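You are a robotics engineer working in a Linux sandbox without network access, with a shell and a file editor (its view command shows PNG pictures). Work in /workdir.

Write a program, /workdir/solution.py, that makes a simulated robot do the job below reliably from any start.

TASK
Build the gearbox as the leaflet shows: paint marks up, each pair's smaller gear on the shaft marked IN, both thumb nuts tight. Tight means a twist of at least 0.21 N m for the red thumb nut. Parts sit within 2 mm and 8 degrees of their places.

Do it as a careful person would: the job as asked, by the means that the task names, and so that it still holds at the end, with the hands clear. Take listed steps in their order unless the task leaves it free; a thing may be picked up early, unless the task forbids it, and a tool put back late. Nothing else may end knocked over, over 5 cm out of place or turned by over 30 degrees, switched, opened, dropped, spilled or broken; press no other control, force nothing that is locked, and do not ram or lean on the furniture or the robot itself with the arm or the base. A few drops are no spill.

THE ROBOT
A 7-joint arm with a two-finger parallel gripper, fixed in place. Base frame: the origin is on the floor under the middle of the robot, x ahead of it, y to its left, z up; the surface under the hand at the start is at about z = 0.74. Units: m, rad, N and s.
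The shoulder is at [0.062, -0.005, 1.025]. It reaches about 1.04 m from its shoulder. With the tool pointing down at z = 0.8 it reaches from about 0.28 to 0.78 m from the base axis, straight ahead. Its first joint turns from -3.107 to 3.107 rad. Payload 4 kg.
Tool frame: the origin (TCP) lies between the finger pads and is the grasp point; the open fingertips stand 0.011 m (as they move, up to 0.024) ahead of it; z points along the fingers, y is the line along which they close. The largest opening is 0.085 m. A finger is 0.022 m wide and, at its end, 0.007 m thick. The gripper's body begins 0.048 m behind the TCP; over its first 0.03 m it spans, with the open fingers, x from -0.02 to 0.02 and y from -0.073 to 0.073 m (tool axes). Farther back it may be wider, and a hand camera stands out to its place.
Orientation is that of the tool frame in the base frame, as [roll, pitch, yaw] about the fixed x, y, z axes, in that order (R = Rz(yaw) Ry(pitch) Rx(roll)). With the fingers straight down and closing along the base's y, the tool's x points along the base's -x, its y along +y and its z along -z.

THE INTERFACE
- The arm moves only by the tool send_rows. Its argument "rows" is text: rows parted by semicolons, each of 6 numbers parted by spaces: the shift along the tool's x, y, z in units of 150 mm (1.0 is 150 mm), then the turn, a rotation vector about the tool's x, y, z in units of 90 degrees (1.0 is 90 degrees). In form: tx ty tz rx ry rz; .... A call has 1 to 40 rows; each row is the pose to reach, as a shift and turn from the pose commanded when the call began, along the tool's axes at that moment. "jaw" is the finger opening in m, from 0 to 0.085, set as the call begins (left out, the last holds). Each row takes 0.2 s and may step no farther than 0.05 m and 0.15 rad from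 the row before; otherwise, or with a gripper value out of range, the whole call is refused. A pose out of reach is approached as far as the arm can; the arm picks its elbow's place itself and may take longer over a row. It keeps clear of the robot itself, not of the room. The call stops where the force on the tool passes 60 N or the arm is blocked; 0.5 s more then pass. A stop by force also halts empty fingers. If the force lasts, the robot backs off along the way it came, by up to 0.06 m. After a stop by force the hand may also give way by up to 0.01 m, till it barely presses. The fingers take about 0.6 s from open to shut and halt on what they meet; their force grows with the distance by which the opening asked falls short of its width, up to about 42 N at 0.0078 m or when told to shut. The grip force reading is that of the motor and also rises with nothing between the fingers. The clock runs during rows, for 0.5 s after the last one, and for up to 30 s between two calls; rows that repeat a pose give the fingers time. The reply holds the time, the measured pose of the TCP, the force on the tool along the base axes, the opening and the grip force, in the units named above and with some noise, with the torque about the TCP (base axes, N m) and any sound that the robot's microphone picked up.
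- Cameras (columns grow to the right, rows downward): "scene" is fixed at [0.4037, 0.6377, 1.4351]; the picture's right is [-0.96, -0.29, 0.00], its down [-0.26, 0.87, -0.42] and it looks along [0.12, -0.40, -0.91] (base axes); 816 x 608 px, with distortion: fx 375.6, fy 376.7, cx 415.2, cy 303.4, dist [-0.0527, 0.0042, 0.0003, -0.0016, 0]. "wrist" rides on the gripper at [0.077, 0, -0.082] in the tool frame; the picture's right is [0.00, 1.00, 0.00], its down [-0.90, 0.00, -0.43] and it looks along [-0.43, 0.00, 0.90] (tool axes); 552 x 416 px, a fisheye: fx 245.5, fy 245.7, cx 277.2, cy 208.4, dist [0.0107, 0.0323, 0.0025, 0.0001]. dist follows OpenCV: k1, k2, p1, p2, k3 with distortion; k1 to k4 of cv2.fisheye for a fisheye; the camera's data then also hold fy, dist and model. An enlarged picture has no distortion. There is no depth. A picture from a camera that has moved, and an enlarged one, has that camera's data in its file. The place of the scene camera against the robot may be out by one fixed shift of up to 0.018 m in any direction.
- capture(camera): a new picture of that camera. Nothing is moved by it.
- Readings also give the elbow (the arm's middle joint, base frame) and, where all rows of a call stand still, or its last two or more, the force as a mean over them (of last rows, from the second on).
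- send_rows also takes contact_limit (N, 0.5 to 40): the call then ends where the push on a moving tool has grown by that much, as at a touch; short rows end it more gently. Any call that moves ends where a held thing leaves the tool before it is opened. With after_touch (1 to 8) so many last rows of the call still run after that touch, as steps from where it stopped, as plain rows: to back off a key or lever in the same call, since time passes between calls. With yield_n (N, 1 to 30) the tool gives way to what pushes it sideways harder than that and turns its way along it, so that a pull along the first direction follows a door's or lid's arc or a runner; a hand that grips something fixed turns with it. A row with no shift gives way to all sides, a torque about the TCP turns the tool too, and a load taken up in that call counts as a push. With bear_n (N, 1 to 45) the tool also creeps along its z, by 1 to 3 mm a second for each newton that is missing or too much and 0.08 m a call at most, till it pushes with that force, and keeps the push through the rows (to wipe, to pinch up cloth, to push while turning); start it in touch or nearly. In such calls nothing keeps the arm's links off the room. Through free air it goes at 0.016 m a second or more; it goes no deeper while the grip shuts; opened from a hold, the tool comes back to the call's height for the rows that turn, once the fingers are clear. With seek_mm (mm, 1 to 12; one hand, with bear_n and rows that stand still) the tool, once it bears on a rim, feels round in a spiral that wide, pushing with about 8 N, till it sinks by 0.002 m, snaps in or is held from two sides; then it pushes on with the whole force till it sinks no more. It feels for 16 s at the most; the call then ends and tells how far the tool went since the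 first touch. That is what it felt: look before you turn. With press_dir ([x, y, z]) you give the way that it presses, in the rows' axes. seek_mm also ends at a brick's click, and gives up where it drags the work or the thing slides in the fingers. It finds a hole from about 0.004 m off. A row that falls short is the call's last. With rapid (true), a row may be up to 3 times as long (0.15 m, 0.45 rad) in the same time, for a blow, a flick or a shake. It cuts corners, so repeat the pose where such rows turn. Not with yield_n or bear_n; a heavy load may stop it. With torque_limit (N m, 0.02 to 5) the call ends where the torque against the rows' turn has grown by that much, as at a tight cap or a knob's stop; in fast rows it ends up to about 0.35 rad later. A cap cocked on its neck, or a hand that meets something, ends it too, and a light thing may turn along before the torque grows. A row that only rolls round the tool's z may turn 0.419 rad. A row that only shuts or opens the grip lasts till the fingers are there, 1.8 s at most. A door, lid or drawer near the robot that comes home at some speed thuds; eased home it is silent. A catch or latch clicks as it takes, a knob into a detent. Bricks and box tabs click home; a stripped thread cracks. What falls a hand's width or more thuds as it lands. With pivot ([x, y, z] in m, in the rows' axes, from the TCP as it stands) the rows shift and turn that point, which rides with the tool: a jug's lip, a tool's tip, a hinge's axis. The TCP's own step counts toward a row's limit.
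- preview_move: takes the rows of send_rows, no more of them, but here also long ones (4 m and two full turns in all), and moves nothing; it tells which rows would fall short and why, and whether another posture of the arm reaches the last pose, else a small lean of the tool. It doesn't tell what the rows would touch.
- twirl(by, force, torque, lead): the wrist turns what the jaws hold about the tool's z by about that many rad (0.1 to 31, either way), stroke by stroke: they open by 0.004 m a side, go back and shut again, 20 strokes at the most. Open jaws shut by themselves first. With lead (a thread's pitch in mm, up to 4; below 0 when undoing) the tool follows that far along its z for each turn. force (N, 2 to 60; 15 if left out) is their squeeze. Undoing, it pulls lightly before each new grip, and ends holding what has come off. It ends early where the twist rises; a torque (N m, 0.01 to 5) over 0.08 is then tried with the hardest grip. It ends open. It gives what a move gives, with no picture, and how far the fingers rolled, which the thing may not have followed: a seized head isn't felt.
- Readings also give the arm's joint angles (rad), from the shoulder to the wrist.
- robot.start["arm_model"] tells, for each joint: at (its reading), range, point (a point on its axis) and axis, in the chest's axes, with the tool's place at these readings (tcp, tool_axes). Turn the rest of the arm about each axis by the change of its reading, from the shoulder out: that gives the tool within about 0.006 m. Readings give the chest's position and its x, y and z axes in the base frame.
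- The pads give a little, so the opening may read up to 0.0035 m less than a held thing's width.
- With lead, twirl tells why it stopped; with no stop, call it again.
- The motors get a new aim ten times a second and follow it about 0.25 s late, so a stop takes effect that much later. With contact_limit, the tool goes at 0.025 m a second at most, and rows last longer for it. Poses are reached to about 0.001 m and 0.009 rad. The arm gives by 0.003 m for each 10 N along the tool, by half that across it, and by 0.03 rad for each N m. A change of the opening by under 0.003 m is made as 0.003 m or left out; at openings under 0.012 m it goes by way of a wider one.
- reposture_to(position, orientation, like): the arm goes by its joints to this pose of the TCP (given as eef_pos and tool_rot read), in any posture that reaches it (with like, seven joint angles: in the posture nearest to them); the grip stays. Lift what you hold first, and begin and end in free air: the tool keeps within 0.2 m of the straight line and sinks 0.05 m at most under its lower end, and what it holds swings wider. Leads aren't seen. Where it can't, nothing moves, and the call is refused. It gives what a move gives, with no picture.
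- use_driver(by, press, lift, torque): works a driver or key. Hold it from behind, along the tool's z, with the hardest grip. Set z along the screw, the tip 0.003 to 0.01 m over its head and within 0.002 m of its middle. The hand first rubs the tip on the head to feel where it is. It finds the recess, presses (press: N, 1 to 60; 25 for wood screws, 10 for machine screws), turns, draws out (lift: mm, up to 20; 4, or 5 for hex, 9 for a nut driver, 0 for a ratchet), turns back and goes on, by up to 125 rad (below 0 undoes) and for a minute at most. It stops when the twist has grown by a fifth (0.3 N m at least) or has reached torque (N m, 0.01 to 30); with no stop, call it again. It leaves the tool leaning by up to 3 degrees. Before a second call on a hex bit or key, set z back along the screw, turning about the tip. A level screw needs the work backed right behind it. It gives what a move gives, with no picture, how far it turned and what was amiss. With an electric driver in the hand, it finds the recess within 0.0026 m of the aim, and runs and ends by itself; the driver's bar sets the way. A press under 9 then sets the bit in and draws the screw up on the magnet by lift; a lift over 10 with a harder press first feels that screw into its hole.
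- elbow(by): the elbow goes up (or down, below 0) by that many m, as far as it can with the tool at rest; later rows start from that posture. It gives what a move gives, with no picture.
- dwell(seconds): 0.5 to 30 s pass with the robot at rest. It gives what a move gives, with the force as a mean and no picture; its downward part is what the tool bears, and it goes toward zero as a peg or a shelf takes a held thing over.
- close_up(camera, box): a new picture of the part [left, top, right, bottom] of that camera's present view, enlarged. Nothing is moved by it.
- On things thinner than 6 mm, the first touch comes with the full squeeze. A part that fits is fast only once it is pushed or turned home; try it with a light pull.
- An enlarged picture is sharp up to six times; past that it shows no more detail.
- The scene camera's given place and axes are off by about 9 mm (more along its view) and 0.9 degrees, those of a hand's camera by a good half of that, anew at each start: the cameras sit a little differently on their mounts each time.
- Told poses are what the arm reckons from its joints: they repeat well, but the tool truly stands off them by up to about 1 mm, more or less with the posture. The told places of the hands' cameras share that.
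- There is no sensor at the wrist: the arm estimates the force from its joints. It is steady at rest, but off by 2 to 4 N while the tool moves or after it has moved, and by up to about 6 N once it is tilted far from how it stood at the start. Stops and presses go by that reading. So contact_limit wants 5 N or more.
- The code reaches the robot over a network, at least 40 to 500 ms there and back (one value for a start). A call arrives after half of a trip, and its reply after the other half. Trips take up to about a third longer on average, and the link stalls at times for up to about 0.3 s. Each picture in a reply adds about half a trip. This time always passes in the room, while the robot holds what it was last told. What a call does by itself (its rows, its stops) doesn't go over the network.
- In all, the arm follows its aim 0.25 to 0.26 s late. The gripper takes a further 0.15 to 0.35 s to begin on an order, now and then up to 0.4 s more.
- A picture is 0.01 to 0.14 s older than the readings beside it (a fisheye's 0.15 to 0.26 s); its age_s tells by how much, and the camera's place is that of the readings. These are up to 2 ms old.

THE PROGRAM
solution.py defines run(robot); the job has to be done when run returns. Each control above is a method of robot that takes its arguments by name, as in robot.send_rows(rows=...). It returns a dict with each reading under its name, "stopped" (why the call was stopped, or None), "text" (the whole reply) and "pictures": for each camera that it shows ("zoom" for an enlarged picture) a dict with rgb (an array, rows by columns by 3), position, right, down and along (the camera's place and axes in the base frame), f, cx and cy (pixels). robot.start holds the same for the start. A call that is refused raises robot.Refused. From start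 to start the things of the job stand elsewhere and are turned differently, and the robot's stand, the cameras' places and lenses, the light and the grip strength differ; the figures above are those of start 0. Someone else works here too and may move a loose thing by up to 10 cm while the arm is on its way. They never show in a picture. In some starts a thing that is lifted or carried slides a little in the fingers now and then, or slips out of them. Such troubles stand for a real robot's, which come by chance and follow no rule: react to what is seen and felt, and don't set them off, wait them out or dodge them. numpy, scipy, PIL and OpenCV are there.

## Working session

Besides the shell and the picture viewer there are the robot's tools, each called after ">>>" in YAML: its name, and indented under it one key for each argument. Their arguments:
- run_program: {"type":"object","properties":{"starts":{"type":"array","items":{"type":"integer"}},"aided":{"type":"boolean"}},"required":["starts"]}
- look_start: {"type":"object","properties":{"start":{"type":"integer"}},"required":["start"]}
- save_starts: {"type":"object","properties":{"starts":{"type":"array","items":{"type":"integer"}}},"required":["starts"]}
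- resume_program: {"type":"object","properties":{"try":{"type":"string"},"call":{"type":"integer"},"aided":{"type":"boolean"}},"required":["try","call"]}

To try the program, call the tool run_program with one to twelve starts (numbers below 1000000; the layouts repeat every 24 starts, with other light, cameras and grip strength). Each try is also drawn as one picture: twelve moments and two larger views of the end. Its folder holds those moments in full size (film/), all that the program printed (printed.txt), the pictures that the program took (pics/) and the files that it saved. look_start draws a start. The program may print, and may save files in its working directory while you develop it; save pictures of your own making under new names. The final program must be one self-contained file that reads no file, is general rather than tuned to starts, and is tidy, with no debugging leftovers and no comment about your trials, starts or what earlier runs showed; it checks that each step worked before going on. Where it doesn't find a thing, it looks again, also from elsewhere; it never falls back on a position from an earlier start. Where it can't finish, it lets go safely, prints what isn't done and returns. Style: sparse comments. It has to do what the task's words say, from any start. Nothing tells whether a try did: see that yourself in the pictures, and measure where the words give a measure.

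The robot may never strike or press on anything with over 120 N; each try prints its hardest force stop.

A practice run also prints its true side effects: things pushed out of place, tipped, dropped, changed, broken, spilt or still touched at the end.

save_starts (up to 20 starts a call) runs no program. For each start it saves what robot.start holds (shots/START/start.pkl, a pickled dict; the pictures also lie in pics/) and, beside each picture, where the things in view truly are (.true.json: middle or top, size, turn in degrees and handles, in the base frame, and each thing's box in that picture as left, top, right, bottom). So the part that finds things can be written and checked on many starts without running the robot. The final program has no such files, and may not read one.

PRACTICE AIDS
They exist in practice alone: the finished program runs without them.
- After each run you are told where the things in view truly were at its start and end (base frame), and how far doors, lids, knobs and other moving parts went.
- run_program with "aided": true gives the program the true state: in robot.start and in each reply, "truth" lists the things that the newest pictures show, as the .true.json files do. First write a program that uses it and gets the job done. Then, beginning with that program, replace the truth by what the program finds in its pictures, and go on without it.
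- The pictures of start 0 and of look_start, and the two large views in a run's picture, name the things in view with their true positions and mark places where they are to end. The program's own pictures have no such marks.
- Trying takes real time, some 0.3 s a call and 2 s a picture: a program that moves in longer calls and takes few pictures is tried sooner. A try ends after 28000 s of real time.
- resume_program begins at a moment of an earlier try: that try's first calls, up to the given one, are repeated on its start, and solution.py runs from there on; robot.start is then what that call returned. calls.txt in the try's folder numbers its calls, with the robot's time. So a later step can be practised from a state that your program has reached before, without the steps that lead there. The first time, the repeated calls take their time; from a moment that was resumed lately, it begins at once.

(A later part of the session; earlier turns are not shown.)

```bash
cd /workdir; cat src/a_core.py
```

```text
"""Builds the gearbox: bushes, five gear pairs, spacers, bearing plate, bearings, thumb nuts."""
import math
from dataclasses import dataclass, field
from itertools import combinations, product

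import cv2
import numpy as np
from scipy.ndimage import maximum_filter, uniform_filter1d
from scipy.optimize import least_squares
from scipy.spatial.transform import Rotation

MM = 0.001
X, Y, Z = np.eye(3)
TABLE = 0.74
SAFE = 0.925
SHOULDER = np.array([0.06, 0.0, 1.025])
WRIST_TO_TCP = 0.31
NEAREST_WRIST, ARM_SPAN = 0.29, 0.715
PALM = np.array([[x, 0, z] for x, z in ((-20, -48), (20, -48), (-38, -78), (38, -78))]) * MM
CAMERA_AT = np.array([0.077, 0.0, -0.0821])
CAMERA_AXES = np.array([[0, -0.9028, -0.43], [1, 0, 0], [0, -0.43, 0.9028]])


class Trouble(Exception):
    """A step that could not be done."""


# ---------------------------------------------------------------- geometry

def turn(vector):
    return Rotation.from_rotvec(vector).as_matrix()


def turn_of(matrix):
    return Rotation.from_matrix(matrix).as_rotvec()


def wrap(angle):
    return (angle + math.pi) % math.tau - math.pi


def toward(angle):
    return np.stack([np.cos(angle), np.sin(angle), np.zeros_like(angle)], -1)


def at_height(point, z):
    return np.array([point[0], point[1], z])


def apart(a, b):
    return math.hypot(a[0] - b[0], a[1] - b[1])


def azimuth(point):
    return math.atan2(point[1] - SHOULDER[1], point[0] - SHOULDER[0])


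def pointing_down(heading):
    """Tool axes with the fingers down and the camera's side toward the heading."""
    return turn(heading * Z) @ np.diag([1.0, -1.0, -1.0])


def tip_length(opening):
    """How far the fingertips stand ahead of the TCP."""
    return np.interp(opening, [0.02, 0.04, 0.06, 0.085], [0.0242, 0.0225, 0.0187, 0.011])


def stretch(point, axes):
    return np.linalg.norm(point - WRIST_TO_TCP * axes[:, 2] - SHOULDER)


@dataclass(eq=False)
class Pose:
    p: np.ndarray
    R: np.ndarray

    def __call__(self, local):
        return self.p + np.asarray(local) @ self.R.T

    def __matmul__(self, other):
        return Pose(self(other.p), self.R @ other.R)

    def local(self, point):
        return (point - self.p) @ self.R

    def inverse(self):
        return Pose(-self.p @ self.R, self.R.T)

    def nudged(self, change):
        return Pose(self(change[:3]), self.R @ turn(change[3:6]))

    def moved(self, shift):
        return Pose(self.p + shift, self.R)

    def at(self, z):
        return Pose(at_height(self.p, z), self.R)

    @property
    def yaw(self):
        return math.atan2(self.R[1, 0], self.R[0, 0])

    @property
    def tilt(self):
        return math.acos(min(1.0, abs(self.R[2, 2])))


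def level(point, yaw=0.0):
    return Pose(np.array(point, float), turn(yaw * Z))


def plane_grid(pose, half_x, half_y, step):
    x, y = np.meshgrid(np.arange(-round(half_x / step), round(half_x / step) + 1) * step,
                       np.arange(-round(half_y / step), round(half_y / step) + 1) * step)
    return pose(np.stack([x, y, 0 * x], -1))


# ---------------------------------------------------------------- pictures

def fisheye_pixels(lens, q):
    r = np.hypot(q[..., 0], q[..., 1])
    angle = np.arctan2(r, q[..., 2])
    scale = angle * np.polyval([*lens['dist'][::-1], 1], angle * angle) / np.maximum(r, 1e-12)
    return np.stack([lens['cx'] + lens['f'] * scale * q[..., 0], lens['cy'] + lens['fy'] * scale * q[..., 1]], -1)


class View:
    """A picture of the hand camera, with the error of its mount taken out."""

    def __init__(self, picture, mount):
        self.lens = picture
        self.image = np.asarray(picture['rgb'], np.float32)
        axes = np.array([picture['right'], picture['down'], picture['along']]).T
        self.told = Pose(np.array(picture['position'], float), turn(turn_of(axes)))
        self.tool = self.told @ Pose(CAMERA_AT, turn(turn_of(CAMERA_AXES))).inverse()
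        self.eye = self.told.nudged(mount)

    def pixels(self, points):
        q = self.eye.local(points)
        if self.lens.get('model') == 'fisheye':
            return fisheye_pixels(self.lens, q)
        return q[..., :2] / np.maximum(q[..., 2:], MM) * self.lens['f'] + [self.lens['cx'], self.lens['cy']]

    def colours(self, points):
        uv = self.pixels(points).astype(np.float32)
        return cv2.remap(self.image, uv[..., 0], uv[..., 1], cv2.INTER_LINEAR, borderMode=cv2.BORDER_REPLICATE)

    def shows(self, points, border=4):
        uv = self.pixels(points)
        return ((uv > border) & (uv < np.array(self.image.shape[1::-1]) - 1 - border)).all(-1)


def tones(colours):
    """Colours on a scale on which an edge counts about the same in light and in shade."""
    return np.sqrt(colours + 10)


def circle(radius, z=0.0, x=0.0, count=48):
    """Outline points as rows of place, normal and tangent."""
    normal = toward(np.arange(count) * math.tau / count)
    return np.stack([[x, 0, z] + radius * normal, normal, np.cross(Z, normal)], 1)


def segment(a, b, normal, count):
    along = np.subtract(b, a) / math.dist(a, b)
    return np.stack([np.linspace(a, b, count), np.tile(normal, (count, 1)), np.tile(along, (count, 1))], 1)


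def rectangle(half_x, half_y, corner, counts, centre=(0, 0, 0)):
    sides = []
    for s in (-1, 1):
        sides.append(segment(centre + s * half_y * Y - (half_x - corner) * X,
                             centre + s * half_y * Y + (half_x - corner) * X, s * Y, counts[0]))
        sides.append(segment(centre + s * half_x * X - (half_y - corner) * Y,
                             centre + s * half_x * X + (half_y - corner) * Y, s * X, counts[1]))
    return np.concatenate(sides)


def flanks(x, radius, low, high, eye, count):
    """The two side lines of an upright rod as seen from the eye."""
    bearing = math.atan2(eye[1], eye[0] - x)
    spread = math.acos(min(1.0, radius / math.hypot(eye[0] - x, eye[1])))
    return np.concatenate([segment(x * X + radius * n + low * Z, x * X + radius * n + high * Z, n, count)
                           for n in toward(np.array([bearing - spread, bearing + spread]))])


class Edges:
    """The picture's edges that lie within reach of an outline."""

    def __init__(self, view, pose, outline, reach):
        steps = np.linspace(-reach, reach, 21)
        place, normal, tangent = outline.transpose(1, 0, 2)
        across = tones(view.colours(pose(place[:, None] + normal[:, None] * steps[:, None])))
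        across = cv2.GaussianBlur(across, (5, 1), 0.8)
        slope = np.linalg.norm(across[:, 2:] - across[:, :-2], axis=2)
        peak = np.clip(slope.argmax(1), 1, slope.shape[1] - 2)
        a, b, c = (slope[np.arange(len(peak)), peak + k] for k in (-1, 0, 1))
        shift = np.clip(0.5 * (a - c) / np.minimum(a - 2 * b + c, -1e-6), -1, 1)
        edge = pose(place + normal * ((peak + 1 + shift) * reach / 10 - reach)[:, None])
        good = (b >= a) & (b >= c) & (b > 0.15) & view.shows(edge)
        along = view.pixels(edge + 0.1 * MM * tangent @ pose.R.T) - view.pixels(edge)
        along /= np.maximum(np.linalg.norm(along, axis=1, keepdims=True), 1e-9)
        self.view, self.size = view, len(outline)
        self.place, self.uv = place[good], view.pixels(edge)[good]
        self.normal = along[good, ::-1] * [1, -1]

    def misfit(self, pose):
        return ((self.view.pixels(pose(self.place)) - self.uv) * self.normal).sum(1)

    def share(self, pose, tolerance=1.0):
        return np.count_nonzero(np.abs(self.misfit(pose)) < tolerance) / self.size


def contrast(view, places, normals, tangents, gap):
    """How plainly edges run along outlines; the arrays have the shape (outlines, points, 3)."""
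    across, along = (np.linalg.norm(tones(view.colours(places + gap * way)) - tones(view.colours(places - gap * way)),
                                    axis=-1) for way in (normals, tangents))
    return ((across ** 2 - along ** 2) / (across ** 2 + along ** 2 + 0.5) * view.shows(places)).mean(-1)


def clearest(views, poses, outline, gap, doubts=0.0):
    """The pose, out of those given, in which the outline lies best on edges, and its contrast."""
    axes = np.array([pose.R.T for pose in poses])
    places = np.array([pose.p for pose in poses])[:, None] + outline[:, 0] @ axes
    scores = np.mean([contrast(view, places, outline[:, 1] @ axes, outline[:, 2] @ axes, gap) for view in views], 0)
    best = (scores - doubts).argmax()
    return poses[best], scores[best]


def shifted(pose, half, step):
    return [Pose(place, pose.R) for place in plane_grid(pose, half, half, step).reshape(-1, 3)]


def edge_map(view, ground):
    """Between 0 and 1 for each point of a grid of half millimetres: how plain an edge lies there."""
    image = cv2.GaussianBlur(tones(view.colours(ground)), (0, 0), 1.2)
    return np.tanh(np.hypot(cv2.Sobel(image, -1, 1, 0), cv2.Sobel(image, -1, 0, 1)).max(2) / 4) ** 2


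def slid(view, point, z):
    """The point moved along its line of sight to the height z."""
    return view.eye.p + (point - view.eye.p) * (z - view.eye.p[2]) / (point[2] - view.eye.p[2])


def solve(misfit, count):
    return least_squares(misfit, np.zeros(count), loss='cauchy', f_scale=0.7, x_scale=MM, max_nfev=15).x


def fit(views, pose, outline, reaches, slack):
    """Fits an outline to pictures. Slack is the give of the pose along and about its own axes."""
    slack = np.array(slack, float)
    free = np.eye(6)[slack > 0]
    for reach in reaches:
        found = [Edges(view, pose, outline(view, pose) if callable(outline) else outline, reach) for view in views]

        def misfit(change):
            moved = pose.nudged(change @ free)
            return np.concatenate([e.misfit(moved) for e in found] + [change / slack[slack > 0]])

        pose = pose.nudged(solve(misfit, len(free)) @ free)
    return pose, found


def share_of(found, pose, tolerance=1.0):
    return np.mean([edges.share(pose, tolerance) for edges in found])


# ---------------------------------------------------------------- the arm

def reachable(pose):
    """The pose, leant outward as far as the arm needs to reach it."""
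    hinge = np.cross(toward(azimuth(pose.p)), Z)
    for angle in np.arange(0, 1.2, 0.01):
        axes = turn(angle * hinge) @ pose.R
        if stretch(pose.p, axes) <= ARM_SPAN:
            break
    return Pose(pose.p, axes)


def swing_and_lean(pose):
    """How far the hand is turned from facing outward, and the turn that leans it."""
    hinge = np.cross(-Z, pose.R[:, 2])
    lean = hinge * pose.tilt / max(np.linalg.norm(hinge), 1e-9)
    return wrap(Pose(pose.p, turn(-lean) @ pose.R).yaw - azimuth(pose.p)), lean


def straight(start, goal, step):
    spin = turn_of(start.R.T @ goal.R)
    count = max(1, math.ceil(max(math.dist(goal.p, start.p) / step, np.linalg.norm(spin) / 0.141)))
    return [Pose(start.p + (goal.p - start.p) * t, start.R @ turn(spin * t)) for t in np.arange(1, count + 1) / count]


def sweep(start, goal, by=(), step=0.035):
    """Poses on the way by these points; the hand turns as its last joint allows and leans where reach needs it."""
    swing, lean = zip(swing_and_lean(start), swing_and_lean(goal))
    corners = np.array([start.p, *by, goal.p])
    gone = np.r_[0, np.cumsum(np.linalg.norm(np.diff(corners, axis=0), axis=1))]
    for count in range(max(1, math.ceil(gone[-1] / step)), 400):
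        poses = [start]
        for t in np.arange(1, count) / count:
            p = np.array([np.interp(t * gone[-1], gone, values) for values in corners.T])
            heading = azimuth(p) + swing[0] + (swing[1] - swing[0]) * t
            poses.append(reachable(Pose(p, turn(lean[0] + (lean[1] - lean[0]) * t) @ pointing_down(heading))))
        poses.append(goal)
        if all(np.linalg.norm(a.R - b.R) < 0.14 * math.sqrt(2) for a, b in zip(poses, poses[1:])):
            break
    return poses[1:]


def vantage(point, height, aside, back):
    """The tool's pose with the camera over the point, but so far to the left and toward the robot."""
    out = toward(azimuth(point))
    axes = pointing_down(azimuth(point)) @ turn((0.2 + math.atan2(back, height)) * Y)
    place = at_height(point, TABLE + height) - axes @ CAMERA_AT + aside * np.cross(Z, out) - back * out
    while stretch(place, axes) > ARM_SPAN:
        place = place - 0.01 * out
        axes = axes @ turn(0.03 * Y)
    return Pose(place, axes)


class Arm:
    def __init__(self, robot):
        self.robot = robot
        self.lens = robot.start['pictures']['wrist']
        self.mount = np.zeros(6)
        self.read(robot.start)
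        self.aim = self.pose

    def read(self, reply):
        self.reply = reply
        self.pose = Pose(np.array(reply['eef_pos'], float), Rotation.from_euler('xyz', reply['tool_rot']).as_matrix())
        self.opening = reply['opening']
        self.force = np.array(reply['contact_force'], float)
        return reply

    def special(self, name, **options):
        reply = self.read(getattr(self.robot, name)(**options))
        self.aim = self.pose
        return reply

    def send(self, poses, **options):
        """Runs through the poses; tells whether it got to the end."""
        for first in range(0, len(poses), 40):
            batch = poses[first:first + 40]
            rows = [np.r_[self.aim.local(q.p) / 0.15, turn_of(self.aim.R.T @ q.R) / (math.pi / 2)] for q in batch]
            text = '; '.join(' '.join(f'{value:.5f}' for value in row) for row in rows)
            self.read(self.robot.send_rows(rows=text, **options))
            error = np.r_[batch[-1].local(self.pose.p), turn_of(batch[-1].R.T @ self.pose.R)]
            if self.reply['stopped'] or np.linalg.norm(error[:3]) > 6 * MM:
                self.aim = self.pose
                return False
            # The commanded pose is not told, so its estimate is drawn toward the measured one.
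            self.aim = batch[-1].nudged(0.3 * error)
        return True

    def line(self, goal, step=0.03, **options):
        return self.send(straight(self.aim, goal, step), **options)

    def rise(self, height, **options):
        """Goes straight up to that height, leaning as far as reach needs it."""
        return self.aim.p[2] > height - MM or self.send(sweep(self.aim, reachable(self.aim.at(height))), **options)

    def unfold(self):
        """Brings the arm into a posture with the elbow up and the wrist untwisted."""
        self.rise(1.06)
        bearing = azimuth(self.aim.p)
        place = at_height(SHOULDER + 0.47 * toward(bearing), 1.06)
        self.send(sweep(self.aim, Pose(place, pointing_down(bearing))))
        self.special('reposture_to', position=list(place), orientation=[math.pi, 0, bearing],
                     like=[bearing, 0.37, 0, 1.4, 0, 1.35, 0])

    def over(self, goal, height=SAFE, **options):
        """Goes to the goal by way of a height at which the hand is clear of everything."""
        twisted = abs(self.reply['joint angles'][2]) > 1.0
        for _ in range(2):
            if twisted:
                trace('UNFOLD', self.reply['joint angles'])
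                self.unfold()
                height = max(height, SAFE)
            corners = [self.aim] + [reachable(pose.at(max(height, pose.p[2]))) for pose in (self.aim, goal)] + [goal]
            done = self.send([pose for a, b in zip(corners, corners[1:]) for pose in sweep(a, b)] + [goal], **options)
            twisted = math.dist(self.pose.p, goal.p) > 0.02 and not self.reply['stopped']
            if not twisted:
                break
        return done

    def wait(self, rows=1, **options):
        return self.send([self.aim] * rows, **options)

    def holds(self, width):
        return -4 * MM < self.opening - width < 1.3 * MM

    def lower(self, tool):
        """Takes the open fingers down round a thing; tells whether nothing was in their way."""
        self.line(tool.moved(0.018 * Z))
        self.line(tool, 4 * MM, contact_limit=8)
        trace(' down', (self.pose.p - tool.p) / MM, self.reply['stopped'] and 'stop', self.force)
        return self.pose.p[2] < tool.p[2] + 2.2 * MM

    def roll(self, angle):
        count = max(1, math.ceil(abs(angle) / 0.14))
        return self.send([self.aim.nudged([0, 0, 0, 0, 0, angle * (k + 1) / count]) for k in range(count)])

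    def zoom(self, points, margin=0.0):
        """An enlarged picture that holds the points and the margin round them."""
        eye = (self.pose @ Pose(CAMERA_AT, CAMERA_AXES)).nudged(self.mount)
        around = np.atleast_2d(points)[:, None] + margin * np.r_[eye.R.T[:2], -eye.R.T[:2]]
        uv = fisheye_pixels(self.lens, eye.local(around.reshape(-1, 3)))
        size = np.array(self.lens['rgb'].shape[1::-1])
        half = np.clip(np.ptp(uv, axis=0).max() / 2, 46, 175)
        middle = np.clip((uv.min(0) + uv.max(0)) / 2, half, size - half)
        box = [int(value) for value in (*(middle - half), *(middle + half))]
        return View(self.robot.close_up(camera='wrist', box=box)['pictures']['zoom'], self.mount)

    def look_down(self, point, height, radius, aside=0.0, back=0.0):
        """A picture of the table round the point, from about that height over it."""
        pose = vantage(point, height, aside, back)
        self.over(pose, max(SAFE, pose.p[2]))
        return self.zoom(point, radius)
```

```bash
cd /workdir; cat src/b_gearbox.py
```

```text
# ---------------------------------------------------------------- the end plate
# Its frame: origin in the middle of the dark base's top, x from IN to OUT, the numbered squares at -y.

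BASE_TOP = 12 * MM
SHAFT_X, SHAFT_TOP = 19.8 * MM, 120 * MM
PILLAR_X, PILLAR_TOP, STUD_TOP = 82 * MM, 94 * MM, 119 * MM
FLOOR, PLATE_TOP, BEARING_TOP = 11.5 * MM, 105.5 * MM, 110.5 * MM
SQUARES = np.array([[x, -51, 0] for x in (-40, -20, 0, 20, 40)]) * MM
BASE_OUTLINE = np.concatenate([rectangle(109.4 * MM, 59.4 * MM, 6 * MM, (24, 14))]
                              + [rectangle(8 * MM, 6 * MM, 1.5 * MM, (5, 4), square) for square in SQUARES])
BOX_CORNERS = np.array([[x, y, z] for x in (-1, 1) for y, z in ((-60, 0), (60, 0), (0, 120))]) * [0.1, MM, MM]


def rod_top(x):
    return SHAFT_TOP if abs(x) < 0.05 else STUD_TOP


def rod_outline(view, box, x):
    """The top and sides of the shaft or stud at x."""
    eye = box.local(view.eye.p)
    if abs(x) < 0.05:
        return np.concatenate([circle(4.5 * MM, SHAFT_TOP, x, 36), flanks(x, 6 * MM, 0.095, 0.116, eye, 10)])
    return np.concatenate([circle(3 * MM, STUD_TOP, x, 24), flanks(x, 4 * MM, 0.107, 0.117, eye, 8)])


def end_plate_outline(view, box):
    return np.concatenate([BASE_OUTLINE] + [rod_outline(view, box, x) for x in (-PILLAR_X, -SHAFT_X, SHAFT_X, PILLAR_X)])


def find_squares(view, centre, half):
    """The end plate's pose from its row of red, yellow, green and blue squares, and how clear they are."""
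    grid = plane_grid(level(at_height(centre, TABLE + BASE_TOP)), half, half, MM)
    r, g, b = cv2.blur(view.colours(grid), (5, 5)).transpose(2, 0, 1)
    brightest = np.maximum(np.maximum(r, g), b) + 25
    strengths = [r - np.maximum(g, b), np.minimum(r, g) - b - np.abs(r - g), g - np.maximum(r, b), b - np.maximum(r, g)]
    maps = []
    for strength in strengths:
        mask = np.clip(strength / brightest / 0.2, 0, 1) * view.shows(grid).astype(np.float32)
        maps.append(cv2.blur(mask, (11, 11)) - cv2.blur(mask, (35, 35)))
    best = (0.0, None)
    for yaw in np.radians(np.arange(0, 360, 2)):
        total = 0
        for colour, square in zip(maps, SQUARES):
            shift = np.c_[np.eye(2), -toward(yaw)[:2] * square[0] / MM]
            total = total + cv2.warpAffine(colour, shift, colour.shape[::-1])
        cell = np.unravel_index(total.argmax(), total.shape)
        if total[cell] > best[0]:
            best = (total[cell], level(grid[cell] - turn(yaw * Z) @ SQUARES[2], yaw))
    return best[1], best[0] / 4


def fit_end_plate(view, guess):
    """The end plate's edges in this picture, or None."""
    box, _ = find_squares(view, guess(SQUARES[2]), 0.075)
    if box is None:
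        return None
    shifts = plane_grid(level(0 * Z), 3 * MM, 3 * MM, 1.5 * MM).reshape(-1, 3)
    poses = [level(slid(view, box(SQUARES[2]) + shift, box.p[2] + rise) - turn(yaw * Z) @ SQUARES[2], yaw)
             for rise in np.arange(-30, 31, 2.5) * MM for shift in shifts
             for yaw in box.yaw + np.radians(np.arange(-4, 5))]
    box, _ = clearest([view], poses, BASE_OUTLINE[::2], MM)
    slack = (0.01, 0.01, 0.01, 0.02, 0.02, 0.02)
    box, _ = fit([view], box, BASE_OUTLINE, (2.5 * MM, 2 * MM, 1.5 * MM), slack)
    box, found = fit([view], box, end_plate_outline, (1.5 * MM, 1.2 * MM, MM), slack)
    return found[0] if found[0].share(box) > 0.55 else None


def solve_mount(fits, guess):
    """The camera mount's error and the end plate's pose that agree with the edges of all pictures."""
    start = level(guess.p, guess.yaw)

    def misfit(x):
        box = start.nudged(x[6:])
        for edges in fits:
            edges.view.eye = edges.view.told.nudged(x[:6])
        priors = [x[:3] / 0.01, x[3:6] / 0.02, x[9:11] / 0.001, [(box.p[2] - TABLE - BASE_TOP) / 0.0002]]
        return np.concatenate([edges.misfit(box) for edges in fits] + priors)

    x = least_squares(misfit, np.zeros(12), x_scale=MM, loss='soft_l1').x
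    x = least_squares(misfit, x, x_scale=MM, loss='cauchy').x
    return x[:6], start.nudged(x[6:]), np.median(np.abs(misfit(x)))
```

```bash
cd /workdir; cat src/c_rings.py
```

```text
# ---------------------------------------------------------------- ring-shaped parts
# A part's frame has its origin in the middle of its top face.

@dataclass(eq=False)
class Kind:
    name: str
    radius: float
    height: float
    circles: tuple
    paint: str = ''
    teeth: int = 0

    @property
    def hull(self):
        return circle(self.radius, -self.height - 2 * MM, count=8)[:, 0]

    def outline(self, count=48):
        return np.concatenate([circle(r * MM, z * MM, count=count) for r, z in self.circles])


def gear(name, paint, teeth):
    disc = ((14.3, -3),) if teeth > 22 else ()
    return Kind(name, 0.9 * (teeth + 2) * MM, 12 * MM, ((7.45, 0), (10, -0.2)) + disc, paint, teeth)


BUSH = Kind('bronze bush', 10 * MM, 9 * MM, ((6.2, -1), (9.95, -1)))
SPACER = Kind('black spacer', 9.5 * MM, 12 * MM, ((7.05, 0), (8.8, 0)))
BEARING = Kind('ball bearing', 14 * MM, 12 * MM, ((8.15, 0), (11.75, 0)))
NUT = Kind('thumb nut', 14 * MM, 14 * MM, ((5.25, 0), (12.35, 0)))
WHITE = gear('white gear', 'white', 22)
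PAIRS = [(gear(f'small {paint} gear', paint, teeth), gear(f'large {paint} gear', paint, 44 - teeth))
         for paint, teeth in (('red', 14), ('yellow', 16), ('green', 18), ('blue', 20))] + [(WHITE, WHITE)]
GEARS = list(dict.fromkeys(kind for pair in PAIRS for kind in pair))
HUES = {'red': 0, 'yellow': 48, 'green': 135, 'blue': 220}


def ring_centres(view, centre, half, radii=(5, 14.5)):
    """Places in the centre's plane round which the picture's edges run in circles, the clearest first."""
    grid = plane_grid(level(centre), half, half, MM / 2)
    image = cv2.GaussianBlur(tones(view.colours(grid)), (0, 0), 0.8)
    field = ((cv2.Sobel(image, -1, 1, 0) + 1j * cv2.Sobel(image, -1, 0, 1)) ** 2).sum(2)
    field = field / (np.abs(field) + 12) * view.shows(grid)
    y, x = np.mgrid[-30:31, -30:31] / 2
    r = np.hypot(x, y)
    kernel = ((r > radii[0]) & (r < radii[1])) * np.exp(-2j * np.arctan2(y, x)) / np.maximum(r, 1)
    kernel /= np.abs(kernel).sum()
    score = cv2.filter2D(field.real, -1, kernel.real) - cv2.filter2D(field.imag, -1, kernel.imag)
    peaks = (score == maximum_filter(score, 31)) & (score > 0.25)
    return grid[peaks][np.argsort(-score[peaks])]


def band(view, pose, low, high, z=0.0, count=48):
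    """The colours on circles between two radii given in mm."""
    around = toward(np.arange(count) * math.tau / count)
    return view.colours(pose((np.linspace(low, high, 3)[:, None, None] * around + z * Z) * MM))


def typical(colours):
    return np.median(colours.reshape(-1, 3), axis=0)


def paint_of(colour):
    hue, saturation, value = cv2.cvtColor(np.float32([[colour]]), cv2.COLOR_RGB2HSV)[0, 0]
    if saturation * value < 30 or saturation < 0.27:
        return 'white'
    return min(HUES, key=lambda paint: abs(wrap(math.radians(hue - HUES[paint]))))


def roughness(view, pose, kind):
    """How plainly teeth stand all round the gear's pitch circle."""
    pitch = 0.9 * kind.teeth
    ring = tones(band(view, pose, pitch - 1.2, pitch + 1.2, -5, 8 * kind.teeth)).mean(2)
    wave = (ring - ring.mean(1, keepdims=True)) * np.exp(1j * np.arange(ring.shape[1]) * math.tau / 8)
    per_tooth = np.abs(uniform_filter1d(wave, 16, mode='wrap')).max(0)
    return np.percentile(per_tooth, 35) / np.median(ring)


def looks_like(view, pose, kind):
    """Whether the colours round this pose are those of the kind."""
    low, high = {BUSH: (7, 9), SPACER: (7, 9.2), BEARING: (9, 11), NUT: (6.2, 11.2)}.get(kind, (8, 9.2))
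    face = np.median(band(view, pose, low, high), axis=0)
    colour = typical(face)
    if kind is BUSH:
        r, g, b = face.T
        return np.mean((r > b + 5) & (r < 1.6 * g) & (r > 0.9 * g)) > 0.7 and colour[0] > 60
    if np.mean(np.abs(tones(face) - tones(colour)).max(1) < 2.5) < 0.75:
        return False
    if kind.teeth:
        return paint_of(colour) == kind.paint and roughness(view, pose, kind) > 0.018
    if kind is NUT:
        r, g, b = np.r_[band(view, pose, 5.8, 6.4), band(view, pose, 10.8, 11.6)].T
        return np.mean(r > 1.3 * np.maximum(g, b)) > 0.9
    around = typical(band(view, pose, 1.2 * kind.radius / MM + 2, 1.2 * kind.radius / MM + 5))
    if np.ptp(colour) > 25 or colour.max() > around.max():
        return False
    beside = np.median(band(view, pose, 11, 12.5), axis=0)
    return kind is BEARING or np.mean(np.abs(tones(beside) - tones(around)).max(1) < 2) > 0.45


def identify(view, centre):
    """The kind of part that stands at this place, its pose and how plain its edges are; or None."""
    if not view.shows(centre + circle(30 * MM, -5 * MM)[:, 0]).all():
        return None
    found = []
    for kind in GEARS + [NUT, BUSH, SPACER, BEARING]:
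        top = level(slid(view, centre, centre[2] + kind.height - 12 * MM))
        if kind.teeth and paint_of(typical(band(view, top, 8, 9.2))) != kind.paint:
            continue
        pose, score = clearest([view], shifted(top, 2 * MM, MM / 2), kind.outline(24), 0.6 * MM)
        if score > 0.4 and looks_like(view, pose, kind):
            rank = 1 + roughness(view, pose, kind) if kind.teeth else 2 * score if kind is NUT else score
            found.append((rank, (kind, pose, score)))
    return max(found, key=lambda item: item[0])[1] if found else None


def fit_loose(views, kind, top):
    """The pose of a loose part from pictures of which the first showed its top at that place."""
    poses = [pose for rise in np.arange(-6, 12, 0.5) * MM
             for pose in shifted(level(slid(views[0], top, TABLE + kind.height + rise)), MM / 2, MM / 2)]
    pose, _ = clearest(views, poses, kind.outline(32), 0.5 * MM)
    pose, found = fit(views, pose, kind.outline(), (0.7 * MM, 0.5 * MM), (0.01, 0.01, 0.01, 0.01, 0.01, 0))
    return pose, min(edges.share(pose, 2.0) for edges in found)


def fit_held(view, kind, guess):
    """The pose of a part between the fingers, where it may have slid or tipped."""
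    pose, outline = guess, kind.outline(32)
    for step, count, tips in ((0.8 * MM, 10, 3), (0.4 * MM, 3, 1)):
        shifts = np.arange(-count, count + 1) * step
        poses = [pose.nudged([x, 0, z, 0, 0.1 * tip, 0]) for x in shifts for z in shifts[::2] for tip in range(-tips, tips + 1)]
        doubts = [20 * math.dist(p.p, guess.p) + 0.3 * math.dist(p.R[:, 2], guess.R[:, 2]) for p in poses]
        pose, _ = clearest([view], poses, outline, 0.8 * step, np.array(doubts))
    pose, found = fit([view], pose, kind.outline(), (0.8 * MM, 0.5 * MM), (0.01, 0.01, 0.01, 0.01, 0.1, 0))
    # One picture tells distance and a slight tip poorly, so these count only as far as the part has plainly moved.
    sight = (pose.p - view.eye.p) / math.dist(pose.p, view.eye.p)
    along = (pose.p - guess.p) @ sight
    trust = np.interp(math.dist(pose.p - along * sight, guess.p), [1.5 * MM, 3.5 * MM], [0.25, 0.8])
    tipped = math.dist(pose.R[:, 2], guess.R[:, 2]) > 0.1
    return Pose(pose.p - (1 - trust) * along * sight, pose.R if tipped else guess.R), share_of(found, pose, 2.0)


def ring_grasp(kind, top, heading, lean):
    """The tool's pose with the fingers beside the part and their lowest corner just over its foot."""
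    axes = pointing_down(heading) @ turn(lean * Y)
    corner = top + ((3 if kind is NUT else 1.8) * MM - kind.height) * Z - np.interp(lean, [0, 0.5], [0.011, 0.004]) * toward(heading)
    return Pose(corner - axes @ [-0.011, 0, tip_length(2 * kind.radius)], axes)


def clutter(view, kind, top):
    """A grid round the part, and how plainly something else stands at each of its points."""
    ground = plane_grid(level(top - 2 * MM * Z), 0.055, 0.055, MM / 2)
    return ground, edge_map(view, ground) * (np.linalg.norm(ground - top, axis=2) > kind.radius + 3 * MM)


def fingertips_on(point, axes, across=None):
    """The tool's pose with the shut fingertips on the point: their lowest edge, or the place across them given."""
    if across is None:
        across = -np.clip(axes[2, 0] / 0.15, -1, 1) * 0.011
    return Pose(point - axes @ [across, 0, tip_length(0)], axes)


# ---------------------------------------------------------------- the bearing plate
# Its frame: origin in the middle of its top face, x along it.

PLATE_HALF = np.array([98, 22]) * MM
PLATE_THICK = 12 * MM
SEAT_RADIUS, STUD_HOLE = 14.1 * MM, 4.5 * MM
PLATE_HOLES = np.concatenate([circle(SEAT_RADIUS, x=s * SHAFT_X, count=40) for s in (-1, 1)]
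                             + [circle(STUD_HOLE, x=s * PILLAR_X, count=20) for s in (-1, 1)])
PLATE_HULL = np.array([[x, y, -14] for x in np.linspace(-98, 98, 7) for y in (-22, 22)]) * MM
PLATE_OUTLINE = np.concatenate([PLATE_HOLES, rectangle(*PLATE_HALF, 4 * MM, (30, 8))])


def find_plate(view, centre, half):
    """The bearing plate's rough pose from its two seats, and how plain it is."""
    seats = ring_centres(view, centre, half, (12.9, 15.3))[:30]
    pairs = [(a, b) for a, b in combinations(seats, 2) if abs(apart(a, b) - 2 * SHAFT_X) < 4 * MM]
    poses = [pose for a, b in pairs for more in (-0.03, -0.015, 0, 0.015, 0.03)
             for pose in shifted(level((a + b) / 2, math.atan2(*(b - a)[1::-1]) + more), MM, MM)]
    return clearest([view], poses, PLATE_OUTLINE, MM) if poses else (None, 0.0)


def plate_grasp(plate, along, lean, roll):
    """The tool's pose with the fingers beside the plate and their lowest corner just over its underside."""
    axes = plate.R @ turn(roll * X) @ pointing_down(0) @ turn(lean * Y)
    corner = plate([along - 0.011 * math.cos(lean), 0, 2 * MM - PLATE_THICK + 0.01 * abs(roll)])
    return Pose(corner - axes @ [-0.011, 0, tip_length(2 * PLATE_HALF[1])], axes)
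```

```bash
cd /workdir; sed -n 1,330p src/d_job.py
```

```text
# ---------------------------------------------------------------- the job

CALIBRATION_VIEWS = [(-0.03, -0.06, 0.20, 150, 0), (0, -0.11, 0.18, 90, 0), (0.03, -0.06, 0.20, 20, 0),
                     (-0.03, -0.05, 0.22, 0, -0.15), (0.04, -0.07, 0.20, -20, 0.3), (0, -0.08, 0.26, 70, 0.2)]
NEAR_CELLS = [(-0.2, -0.24), (-0.42, -0.24), (-0.42, -0.03), (-0.38, 0.18), (-0.2, 0.1), (-0.2, -0.06),
              (0.2, -0.06), (0.24, 0.12), (0.42, 0.12), (0.42, -0.08), (0.28, -0.2)]
FAR_CELLS = [(0, -0.2), (0, 0.05), (-0.62, -0.24), (-0.62, 0), (-0.56, 0.22), (-0.3, 0.36), (0.3, 0.34),
             (0.6, 0.15), (0.6, -0.08), (0.46, -0.28), (-0.3, -0.38)]
HAND = np.array([[x, y, -45] for x in (-20, 20) for y in (-68, -34, 0, 34, 68)]
                + [[x, y, -65] for x in (60, 100) for y in (-25, 25)]
                + [[x, y, z] for x, y in ((-40, 0), (0, -45), (0, 45)) for z in (-78, -150, -230, -310)]) * MM
MAX_SWING = 2.3
LEANS = np.arange(0, 0.9, 0.03)


@dataclass(eq=False)
class Sighting:
    kind: Kind
    place: np.ndarray
    score: float
    eye: np.ndarray
    confirmed: bool = False
    failed: list = field(default_factory=list)


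class Job:
    def __init__(self, robot):
        self.arm = Arm(robot)
        self.box = None
        self.sightings = []
        self.plate = (None, 0.0)
        self.failed_grasps = []
        self.taken_from = None

    # ------------------------------------------------------------ finding things

    def find_end_plate(self):
        for distance, bearing in product((0.58, 0.4), (0.5, 0, 1, -0.5, -1)):
            centre = at_height(SHOULDER + distance * toward(bearing), TABLE)
            box, score = find_squares(self.arm.look_down(centre, 0.42, 0.27), centre, 0.3)
            trace('squares', score)
            if score > 0.45:
                return box
        raise Trouble('the end plate was not found')

    def calibrate(self):
        """Looks at the end plate from several sides, to learn its place and the error of the camera's mount."""
        arm, guess = self.arm, self.find_end_plate()
        views, fits = [], []
        for x, y, z, heading, lean in CALIBRATION_VIEWS:
            arm.over(reachable(Pose(guess([x, y, z]), pointing_down(guess.yaw + math.radians(heading)) @ turn(lean * Y))))
            views.append(arm.zoom(guess(BOX_CORNERS), 0.01))
            fits.append(fit_end_plate(views[-1], guess))
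        fits = [edges for edges in fits if edges]
        if len(fits) < 3:
            return False
        arm.mount, box, error = solve_mount(fits, guess)
        for reach in (2.5 * MM, MM):
            for view in views:
                view.eye = view.told.nudged(arm.mount)
            arm.mount, box, error = solve_mount([Edges(v, box, end_plate_outline(v, box), reach) for v in views], box)
        self.box = level(box.p, box.yaw)
        trace('mount', arm.mount, box.p, math.degrees(box.yaw), box.tilt, error, len(fits))
        return error < 0.8

    def find_box_again(self):
        """Measures the end plate anew, in case it was moved."""
        arm = self.arm
        guess, score = find_squares(arm.look_down(self.box.p, 0.42, 0.2), self.box.p, 0.22)
        if score < 0.35:
            return
        views = []
        for x, y, z, heading, lean in CALIBRATION_VIEWS[:3]:
            arm.over(reachable(Pose(guess([x, y, z + 0.02]), pointing_down(guess.yaw + math.radians(heading)) @ turn(lean * Y))))
            views.append(arm.zoom(guess(BOX_CORNERS), 0.01))
        box, _ = clearest(views, [pose for more in np.radians(np.arange(-4, 5))
                                  for pose in shifted(level(at_height(guess.p, self.box.p[2]), guess.yaw + more), 6 * MM, MM)],
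                          BASE_OUTLINE[::2], MM)
        box, found = fit(views, box, end_plate_outline, (2 * MM, 1.2 * MM, MM), (0.01, 0.01, 0, 0, 0, 0.05))
        trace(' box again', self.box.local(box.p) / MM, box.yaw - self.box.yaw, score, share_of(found, box))
        if share_of(found, box) > 0.4:
            self.box = box

    def scan(self, point, aside=0.0):
        """Notes the loose parts round a point."""
        view = self.arm.look_down(point, 0.4, 0.165, aside)
        plate = find_plate(view, at_height(point, TABLE + 0.024), 0.22)
        if plate[1] > max(self.plate[1], 0.45):
            self.plate = plate
        for centre in ring_centres(view, at_height(point, TABLE + 0.014), 0.22)[:25]:
            if (np.abs(self.box.local(centre)[:2]) < [0.11, 0.06]).all():
                continue
            found = identify(view, centre)
            if not found or found[2] < 0.6:
                continue
            new = Sighting(found[0], found[1].p, found[2], view.eye.p)
            for old in [old for old in self.sightings if apart(old.place, new.place) < 6 * MM]:
                self.sightings.remove(old)
                new.confirmed |= old.kind is new.kind and (old.confirmed or apart(old.eye, new.eye) > 0.05)
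            self.sightings.append(new)

    def candidates(self, kind):
        loose = [s for s in self.sightings if s.kind is kind and not self.on_plate(s.place)]
        return sorted(loose, key=lambda s: -s.score - 0.3 * s.confirmed)

    def on_plate(self, place):
        plate = self.plate[0]
        return plate is not None and (np.abs(plate.local(place)[:2]) < PLATE_HALF).all()

    def on_base(self, place):
        return (np.abs(self.box.local(place)[:2]) < [0.11, 0.06]).all()

    def search(self, found):
        for x, y in NEAR_CELLS + FAR_CELLS:
            if found():
                return
            self.scan(self.box([x, y, 0]))

    def locate(self, kind):
        """A loose part of this kind, with a close picture of it from above."""
        for _ in range(8):
            self.search(lambda: self.candidates(kind))
            if not self.candidates(kind):
                break
            part = self.candidates(kind)[0]
            if not part.confirmed:
                # A drawing on the leaflet does not keep its place when seen from elsewhere.
                sides = np.cross(Z, toward(azimuth(part.place)))
                self.scan(part.place, -math.copysign(0.06, (part.eye - part.place) @ sides))
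                self.sightings = [s for s in self.sightings if s is not part]
                continue
            view = self.arm.look_down(part.place, 0.285, 0.07)
            for centre in ring_centres(view, at_height(part.place, TABLE + 0.014), 0.05)[:4]:
                found = identify(view, centre)
                if found and found[0] is kind and found[2] > 0.5:
                    part.place = found[1].p
                    return part, view
            trace('not there', kind.name, part.place)
            self.sightings.remove(part)
            self.scan(part.place)
        raise Trouble(f'no {kind.name} was found')

    # ------------------------------------------------------------ picking up

    def crowding(self, tool):
        """How near the hand comes to the table, to the gearbox and to the leaflet that leans behind it."""
        x, y, z = self.box.local(tool(HAND)).T
        to_rods = np.linalg.norm([np.maximum(np.abs(x) - 0.09, 0), y, np.maximum(z - SHAFT_TOP, 0)], axis=0)
        into_leaflet = np.minimum(y - 0.13 - 0.55 * z, 0.33 - np.abs(x))
        return (max(0.04 - to_rods.min(), 0) / 0.008) ** 2 + max(into_leaflet.max(), 0) / 0.04 + max(0.006 - z.min(), 0) / 0.002

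    def grasps(self, view, kind, top, leans):
        """Ways to take the part by its sides, as cost, heading, lean and opening, the best first."""
        ground, edges = clutter(view, kind, top)
        options = []
        for swing in np.radians(np.arange(-130, 131, 5)):
            heading = azimuth(top) + swing
            costs = [(2 * lean + self.crowding(tool), lean) for lean in leans for tool in [ring_grasp(kind, top, heading, lean)]
                     if NEAREST_WRIST < stretch(tool.p + 0.035 * Z, tool.R) < ARM_SPAN]
            if not costs:
                continue
            cost, lean = min(costs)
            cost += 0.05 * abs(swing) + 0.15 * math.sin(heading - self.box.yaw) ** 2 + 2 * lean * max(abs(swing) - 1.2, 0)
            x, y, _ = np.moveaxis(level(top, heading).local(ground), -1, 0)
            for gap, narrow in ((4.5 * MM, 0), (2.5 * MM, 0.4)):
                off = np.maximum(np.abs(x + 4 * MM * math.sin(lean)) - 0.011, np.abs(np.abs(y) - kind.radius - gap - 3.5 * MM) - 3.5 * MM)
                in_the_way = 20 * edges[off < MM].mean() + 4 * edges[off < 5 * MM].mean()
                options.append((cost + narrow + in_the_way, heading, lean, 2 * (kind.radius + gap)))
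        return sorted(options)

    def touching(self, point, headings):
        """A pose, with one of these headings, in which the shut fingertips lie on the point."""
        tools = [(lean + 0.1 * abs(wrap(heading - azimuth(point))), fingertips_on(point, pointing_down(heading) @ turn(lean * Y)))
                 for heading in headings for lean in np.arange(0, 0.9, 0.1)]
        return min(tools, key=lambda item: item[0] + self.crowding(item[1])
                   + 1000 * max(stretch(item[1].p + 0.03 * Z, item[1].R) - ARM_SPAN, 0))[1]

    def shove(self, view, kind, top):
        """Drags a part into the open, off what it leans on or out of a corner, with the fingertips on its top."""
        arm = self.arm
        ground, edges = clutter(view, kind, top.p)
        outward = np.sign(self.box.local(top.p)[1]) * self.box.R[:, 1] * self.on_base(top.p)

        def trouble(way):
            beyond = np.linalg.norm(ground - top.p - 0.022 * way, axis=2) < kind.radius + 0.01
            return 10 * edges[beyond].mean() - 3 * way @ (top.R[:, 2] + outward)

        way = min(toward(np.arange(24) * math.tau / 24), key=trouble)
        tool = self.touching(top.p + 2 * MM * way, azimuth(top.p) + np.linspace(-2, 2, 21))
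        trace('SHOVE', kind.name, top.p, way, tool.tilt)
        arm.over(tool.moved(0.025 * Z), jaw=0.0)
        arm.line(tool.moved(-3 * MM * Z), 3 * MM, contact_limit=6)
        press = {'bear_n': 7, 'press_dir': list(-Z @ arm.aim.R)}
        arm.line(arm.aim.moved(0.025 * way), 2 * MM, **press)
        trace(' shoved', (arm.pose.p - tool.p) / MM, arm.force, arm.reply['stopped'])
        arm.aim = arm.pose
        arm.rise(tool.p[2] + 0.03)

    def turn_over(self, view, kind, top, angle=2.8):
        """Takes a gear that lies paint down with the hand leant far over, rolls the wrist and lets it fall flat."""
        arm = self.arm
        options = [o for o in self.grasps(view, kind, top, [1.1]) if abs(wrap(o[1] - azimuth(top))) > 1.0]
        if not options or options[0][0] > 8:
            return False
        _, heading, lean, opening = options[0]
        tool = ring_grasp(kind, top, heading, lean)
        arm.over(tool.moved(0.035 * Z), jaw=opening)
        if not self.take(tool, 2 * kind.radius):
            return False
        arm.line(tool.moved(0.085 * Z))
        arm.roll(-math.copysign(angle, arm.reply['joint angles'][6]))
        trace(' rolled', arm.reply['joint angles'], arm.reply['stopped'])
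        low = arm.aim.at(self.hover(arm.aim, HAND) - 0.01)
        load = (arm.aim @ tool.inverse())(top + kind.hull)
        low = low.at(max(low.p[2], arm.aim.p[2] - load[:, 2].min() + top[2] - kind.height + 3 * MM))
        arm.line(low, 4 * MM, contact_limit=8)
        trace(' low', low.p[2], arm.pose.p[2], arm.reply['stopped'], arm.force)
        self.let_go(2 * kind.radius)
        arm.line(arm.aim.moved(0.08 * Z))
        arm.roll(-arm.reply['joint angles'][6])
        return True

    def pick(self, kind):
        """Takes up a part; gives its pose in the tool's frame, or None."""
        arm = self.arm
        part, above = self.locate(kind)
        options = [o for o in self.grasps(above, kind, part.place, LEANS) if all(abs(math.sin(o[1] - h)) > 0.25 for h in part.failed)]
        if not options or len(part.failed) >= 2 or options[0][0] > 6:
            self.shove(above, kind, level(part.place))
            part.failed.clear()
            return None
        cost, heading, lean, opening = options[0]
        trace('grasp', kind.name, part.place, cost, math.degrees(wrap(heading - azimuth(part.place))), lean, opening)
        arm.over(ring_grasp(kind, part.place, heading, lean).moved(0.035 * Z), jaw=opening)
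        pose, share = fit_loose([above, arm.zoom(part.place, kind.radius + 6 * MM)], kind, part.place)
        trace(' fit', pose.p, turn_of(pose.R), share)
        if share > 0.4 and self.take(ring_grasp(kind, pose.p, heading, lean), 2 * kind.radius):
            self.sightings.remove(part)
            grip = arm.pose.inverse() @ level(pose.p, heading)
            return Pose(grip.p * [1, 0, 1], grip.R)
        part.failed.append(heading)
        return None

    def take(self, tool, width):
        """Goes down to the pose and shuts the fingers; tells whether they hold a thing of that width."""
        arm, opening = self.arm, self.arm.opening
        if not arm.lower(tool):
            return False
        arm.wait(jaw=0.0)
        trace(' shut', arm.opening, arm.reply['finger_force'], arm.force)
        if not arm.holds(width):
            arm.wait(2, jaw=opening)
            return False
        self.taken_from = (arm.pose, width)
        return True

    def let_go(self, width):
        self.arm.wait(2, jaw=width + 10 * MM)
        self.taken_from = None

    def put_back(self):
        """Sets down what the fingers hold where it came from."""
        if self.taken_from and self.arm.holds(self.taken_from[1]):
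            tool, width = self.taken_from
            self.arm.over(tool.moved(0.02 * Z), SAFE + 0.02)
            self.arm.line(tool, 4 * MM, contact_limit=8)
            self.let_go(width)

    # ------------------------------------------------------------ carrying

    def terrain(self, points):
        """For each point, a height above which it is clear of what stands on the table."""
        x, y, _ = self.box.local(points).T
        zones = [(0.027, True),
                 (0.033, (abs(x) < 0.125) & (abs(y) < 0.075)),
                 (0.141, (abs(x) < 0.12) & (abs(y) < 0.042)),
                 (np.minimum((y - 0.14) / 0.55, 0.29), abs(x) < 0.32)]
        if self.plate[0]:
            zones.append((0.047, (np.abs(self.plate[0].local(points)[:, :2]) < PLATE_HALF + 0.02).all(1)))
        return TABLE + np.max([np.broadcast_to(height * inside, x.shape) for height, inside in zones], 0)

    def hover(self, pose, body):
        """The height at which the hand, in this pose otherwise, is just clear."""
        return pose.p[2] + (self.terrain(pose(body)) - pose(body)[:, 2]).max()

    def carry(self, goal, load, width):
        """Takes the load to the goal, low and in front of the gearbox so that it cannot fall far; tells whether it is still held."""
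        arm, body = self.arm, np.concatenate([HAND, load])
        start, end = (pose.at(TABLE + 0.05) for pose in (arm.aim, goal))
        x = self.box.local(goal.p)[0]
        side = np.sign(self.box.local(start.p)[0] - x)
        gates = [(x + 0.06 * side, -0.09), (x, -0.1)]
        corners = [(0.16 * side, -0.09), (0.2 * side, -0.12)]
        routes = []
        for way in [[]] + [[gate] for gate in gates] + [[corner, gate] for corner in corners for gate in gates]:
            poses = [start] + sweep(start, end, [at_height(self.box([*place, 0]), start.p[2]) for place in way], 0.044)
            poses = [reachable(pose.at(z)) for pose, z in zip(poses, maximum_filter([self.hover(pose, body) for pose in poses], 3))]
            poses = [arm.aim] + poses + [goal]
            rows = [pose for a, b in zip(poses, poses[1:]) for pose in straight(a, b, 0.048)]
            places = self.box.local(np.array([pose(load.mean(0)) for pose in rows]))
            routes.append((np.sum(1 + 10 * places[:, 2] + 3 * (np.abs(places[:, :2]) < [0.11, 0.055]).all(1)), rows))
        rows = min(routes, key=lambda route: route[0])[1]
        trace(' route', np.round((np.array([pose.p[2] for pose in rows]) - TABLE) / MM).astype(int).tolist())
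        if not arm.send(rows):
            arm.wait(2)
        return arm.holds(width)

    def facing(self, grip):
        """Of the two ways along the end plate, the one to which the hand turns the sooner."""
        now = swing_and_lean(self.arm.aim)[0]

        def trouble(yaw):
            tool = level(self.rod(0, SHAFT_TOP + 0.03), yaw) @ grip.inverse()
            swing = swing_and_lean(tool)[0]
            return abs(swing - now) + 10 * (abs(swing) > MAX_SWING or stretch(tool.p, tool.R) > ARM_SPAN - 0.01)

        return min((self.box.yaw, self.box.yaw + math.pi), key=trouble)

    # ------------------------------------------------------------ putting on

    def rod(self, x, z):
        return self.box([x, 0, z])

    def thread(self, kind, grip, x, low, force):
        """Lowers the held part onto a rod, as far as the palm allows, and lets go; tells whether it went on."""
        arm, top, width, yaw = self.arm, rod_top(x), 2 * kind.radius, self.facing(grip)
        for attempt, miss in enumerate(np.array([0, 0, 2, -2, 4, -4]) * MM):
            deepest = top + 0.012 - grip.inverse()(PALM)[:, 2].min()
```

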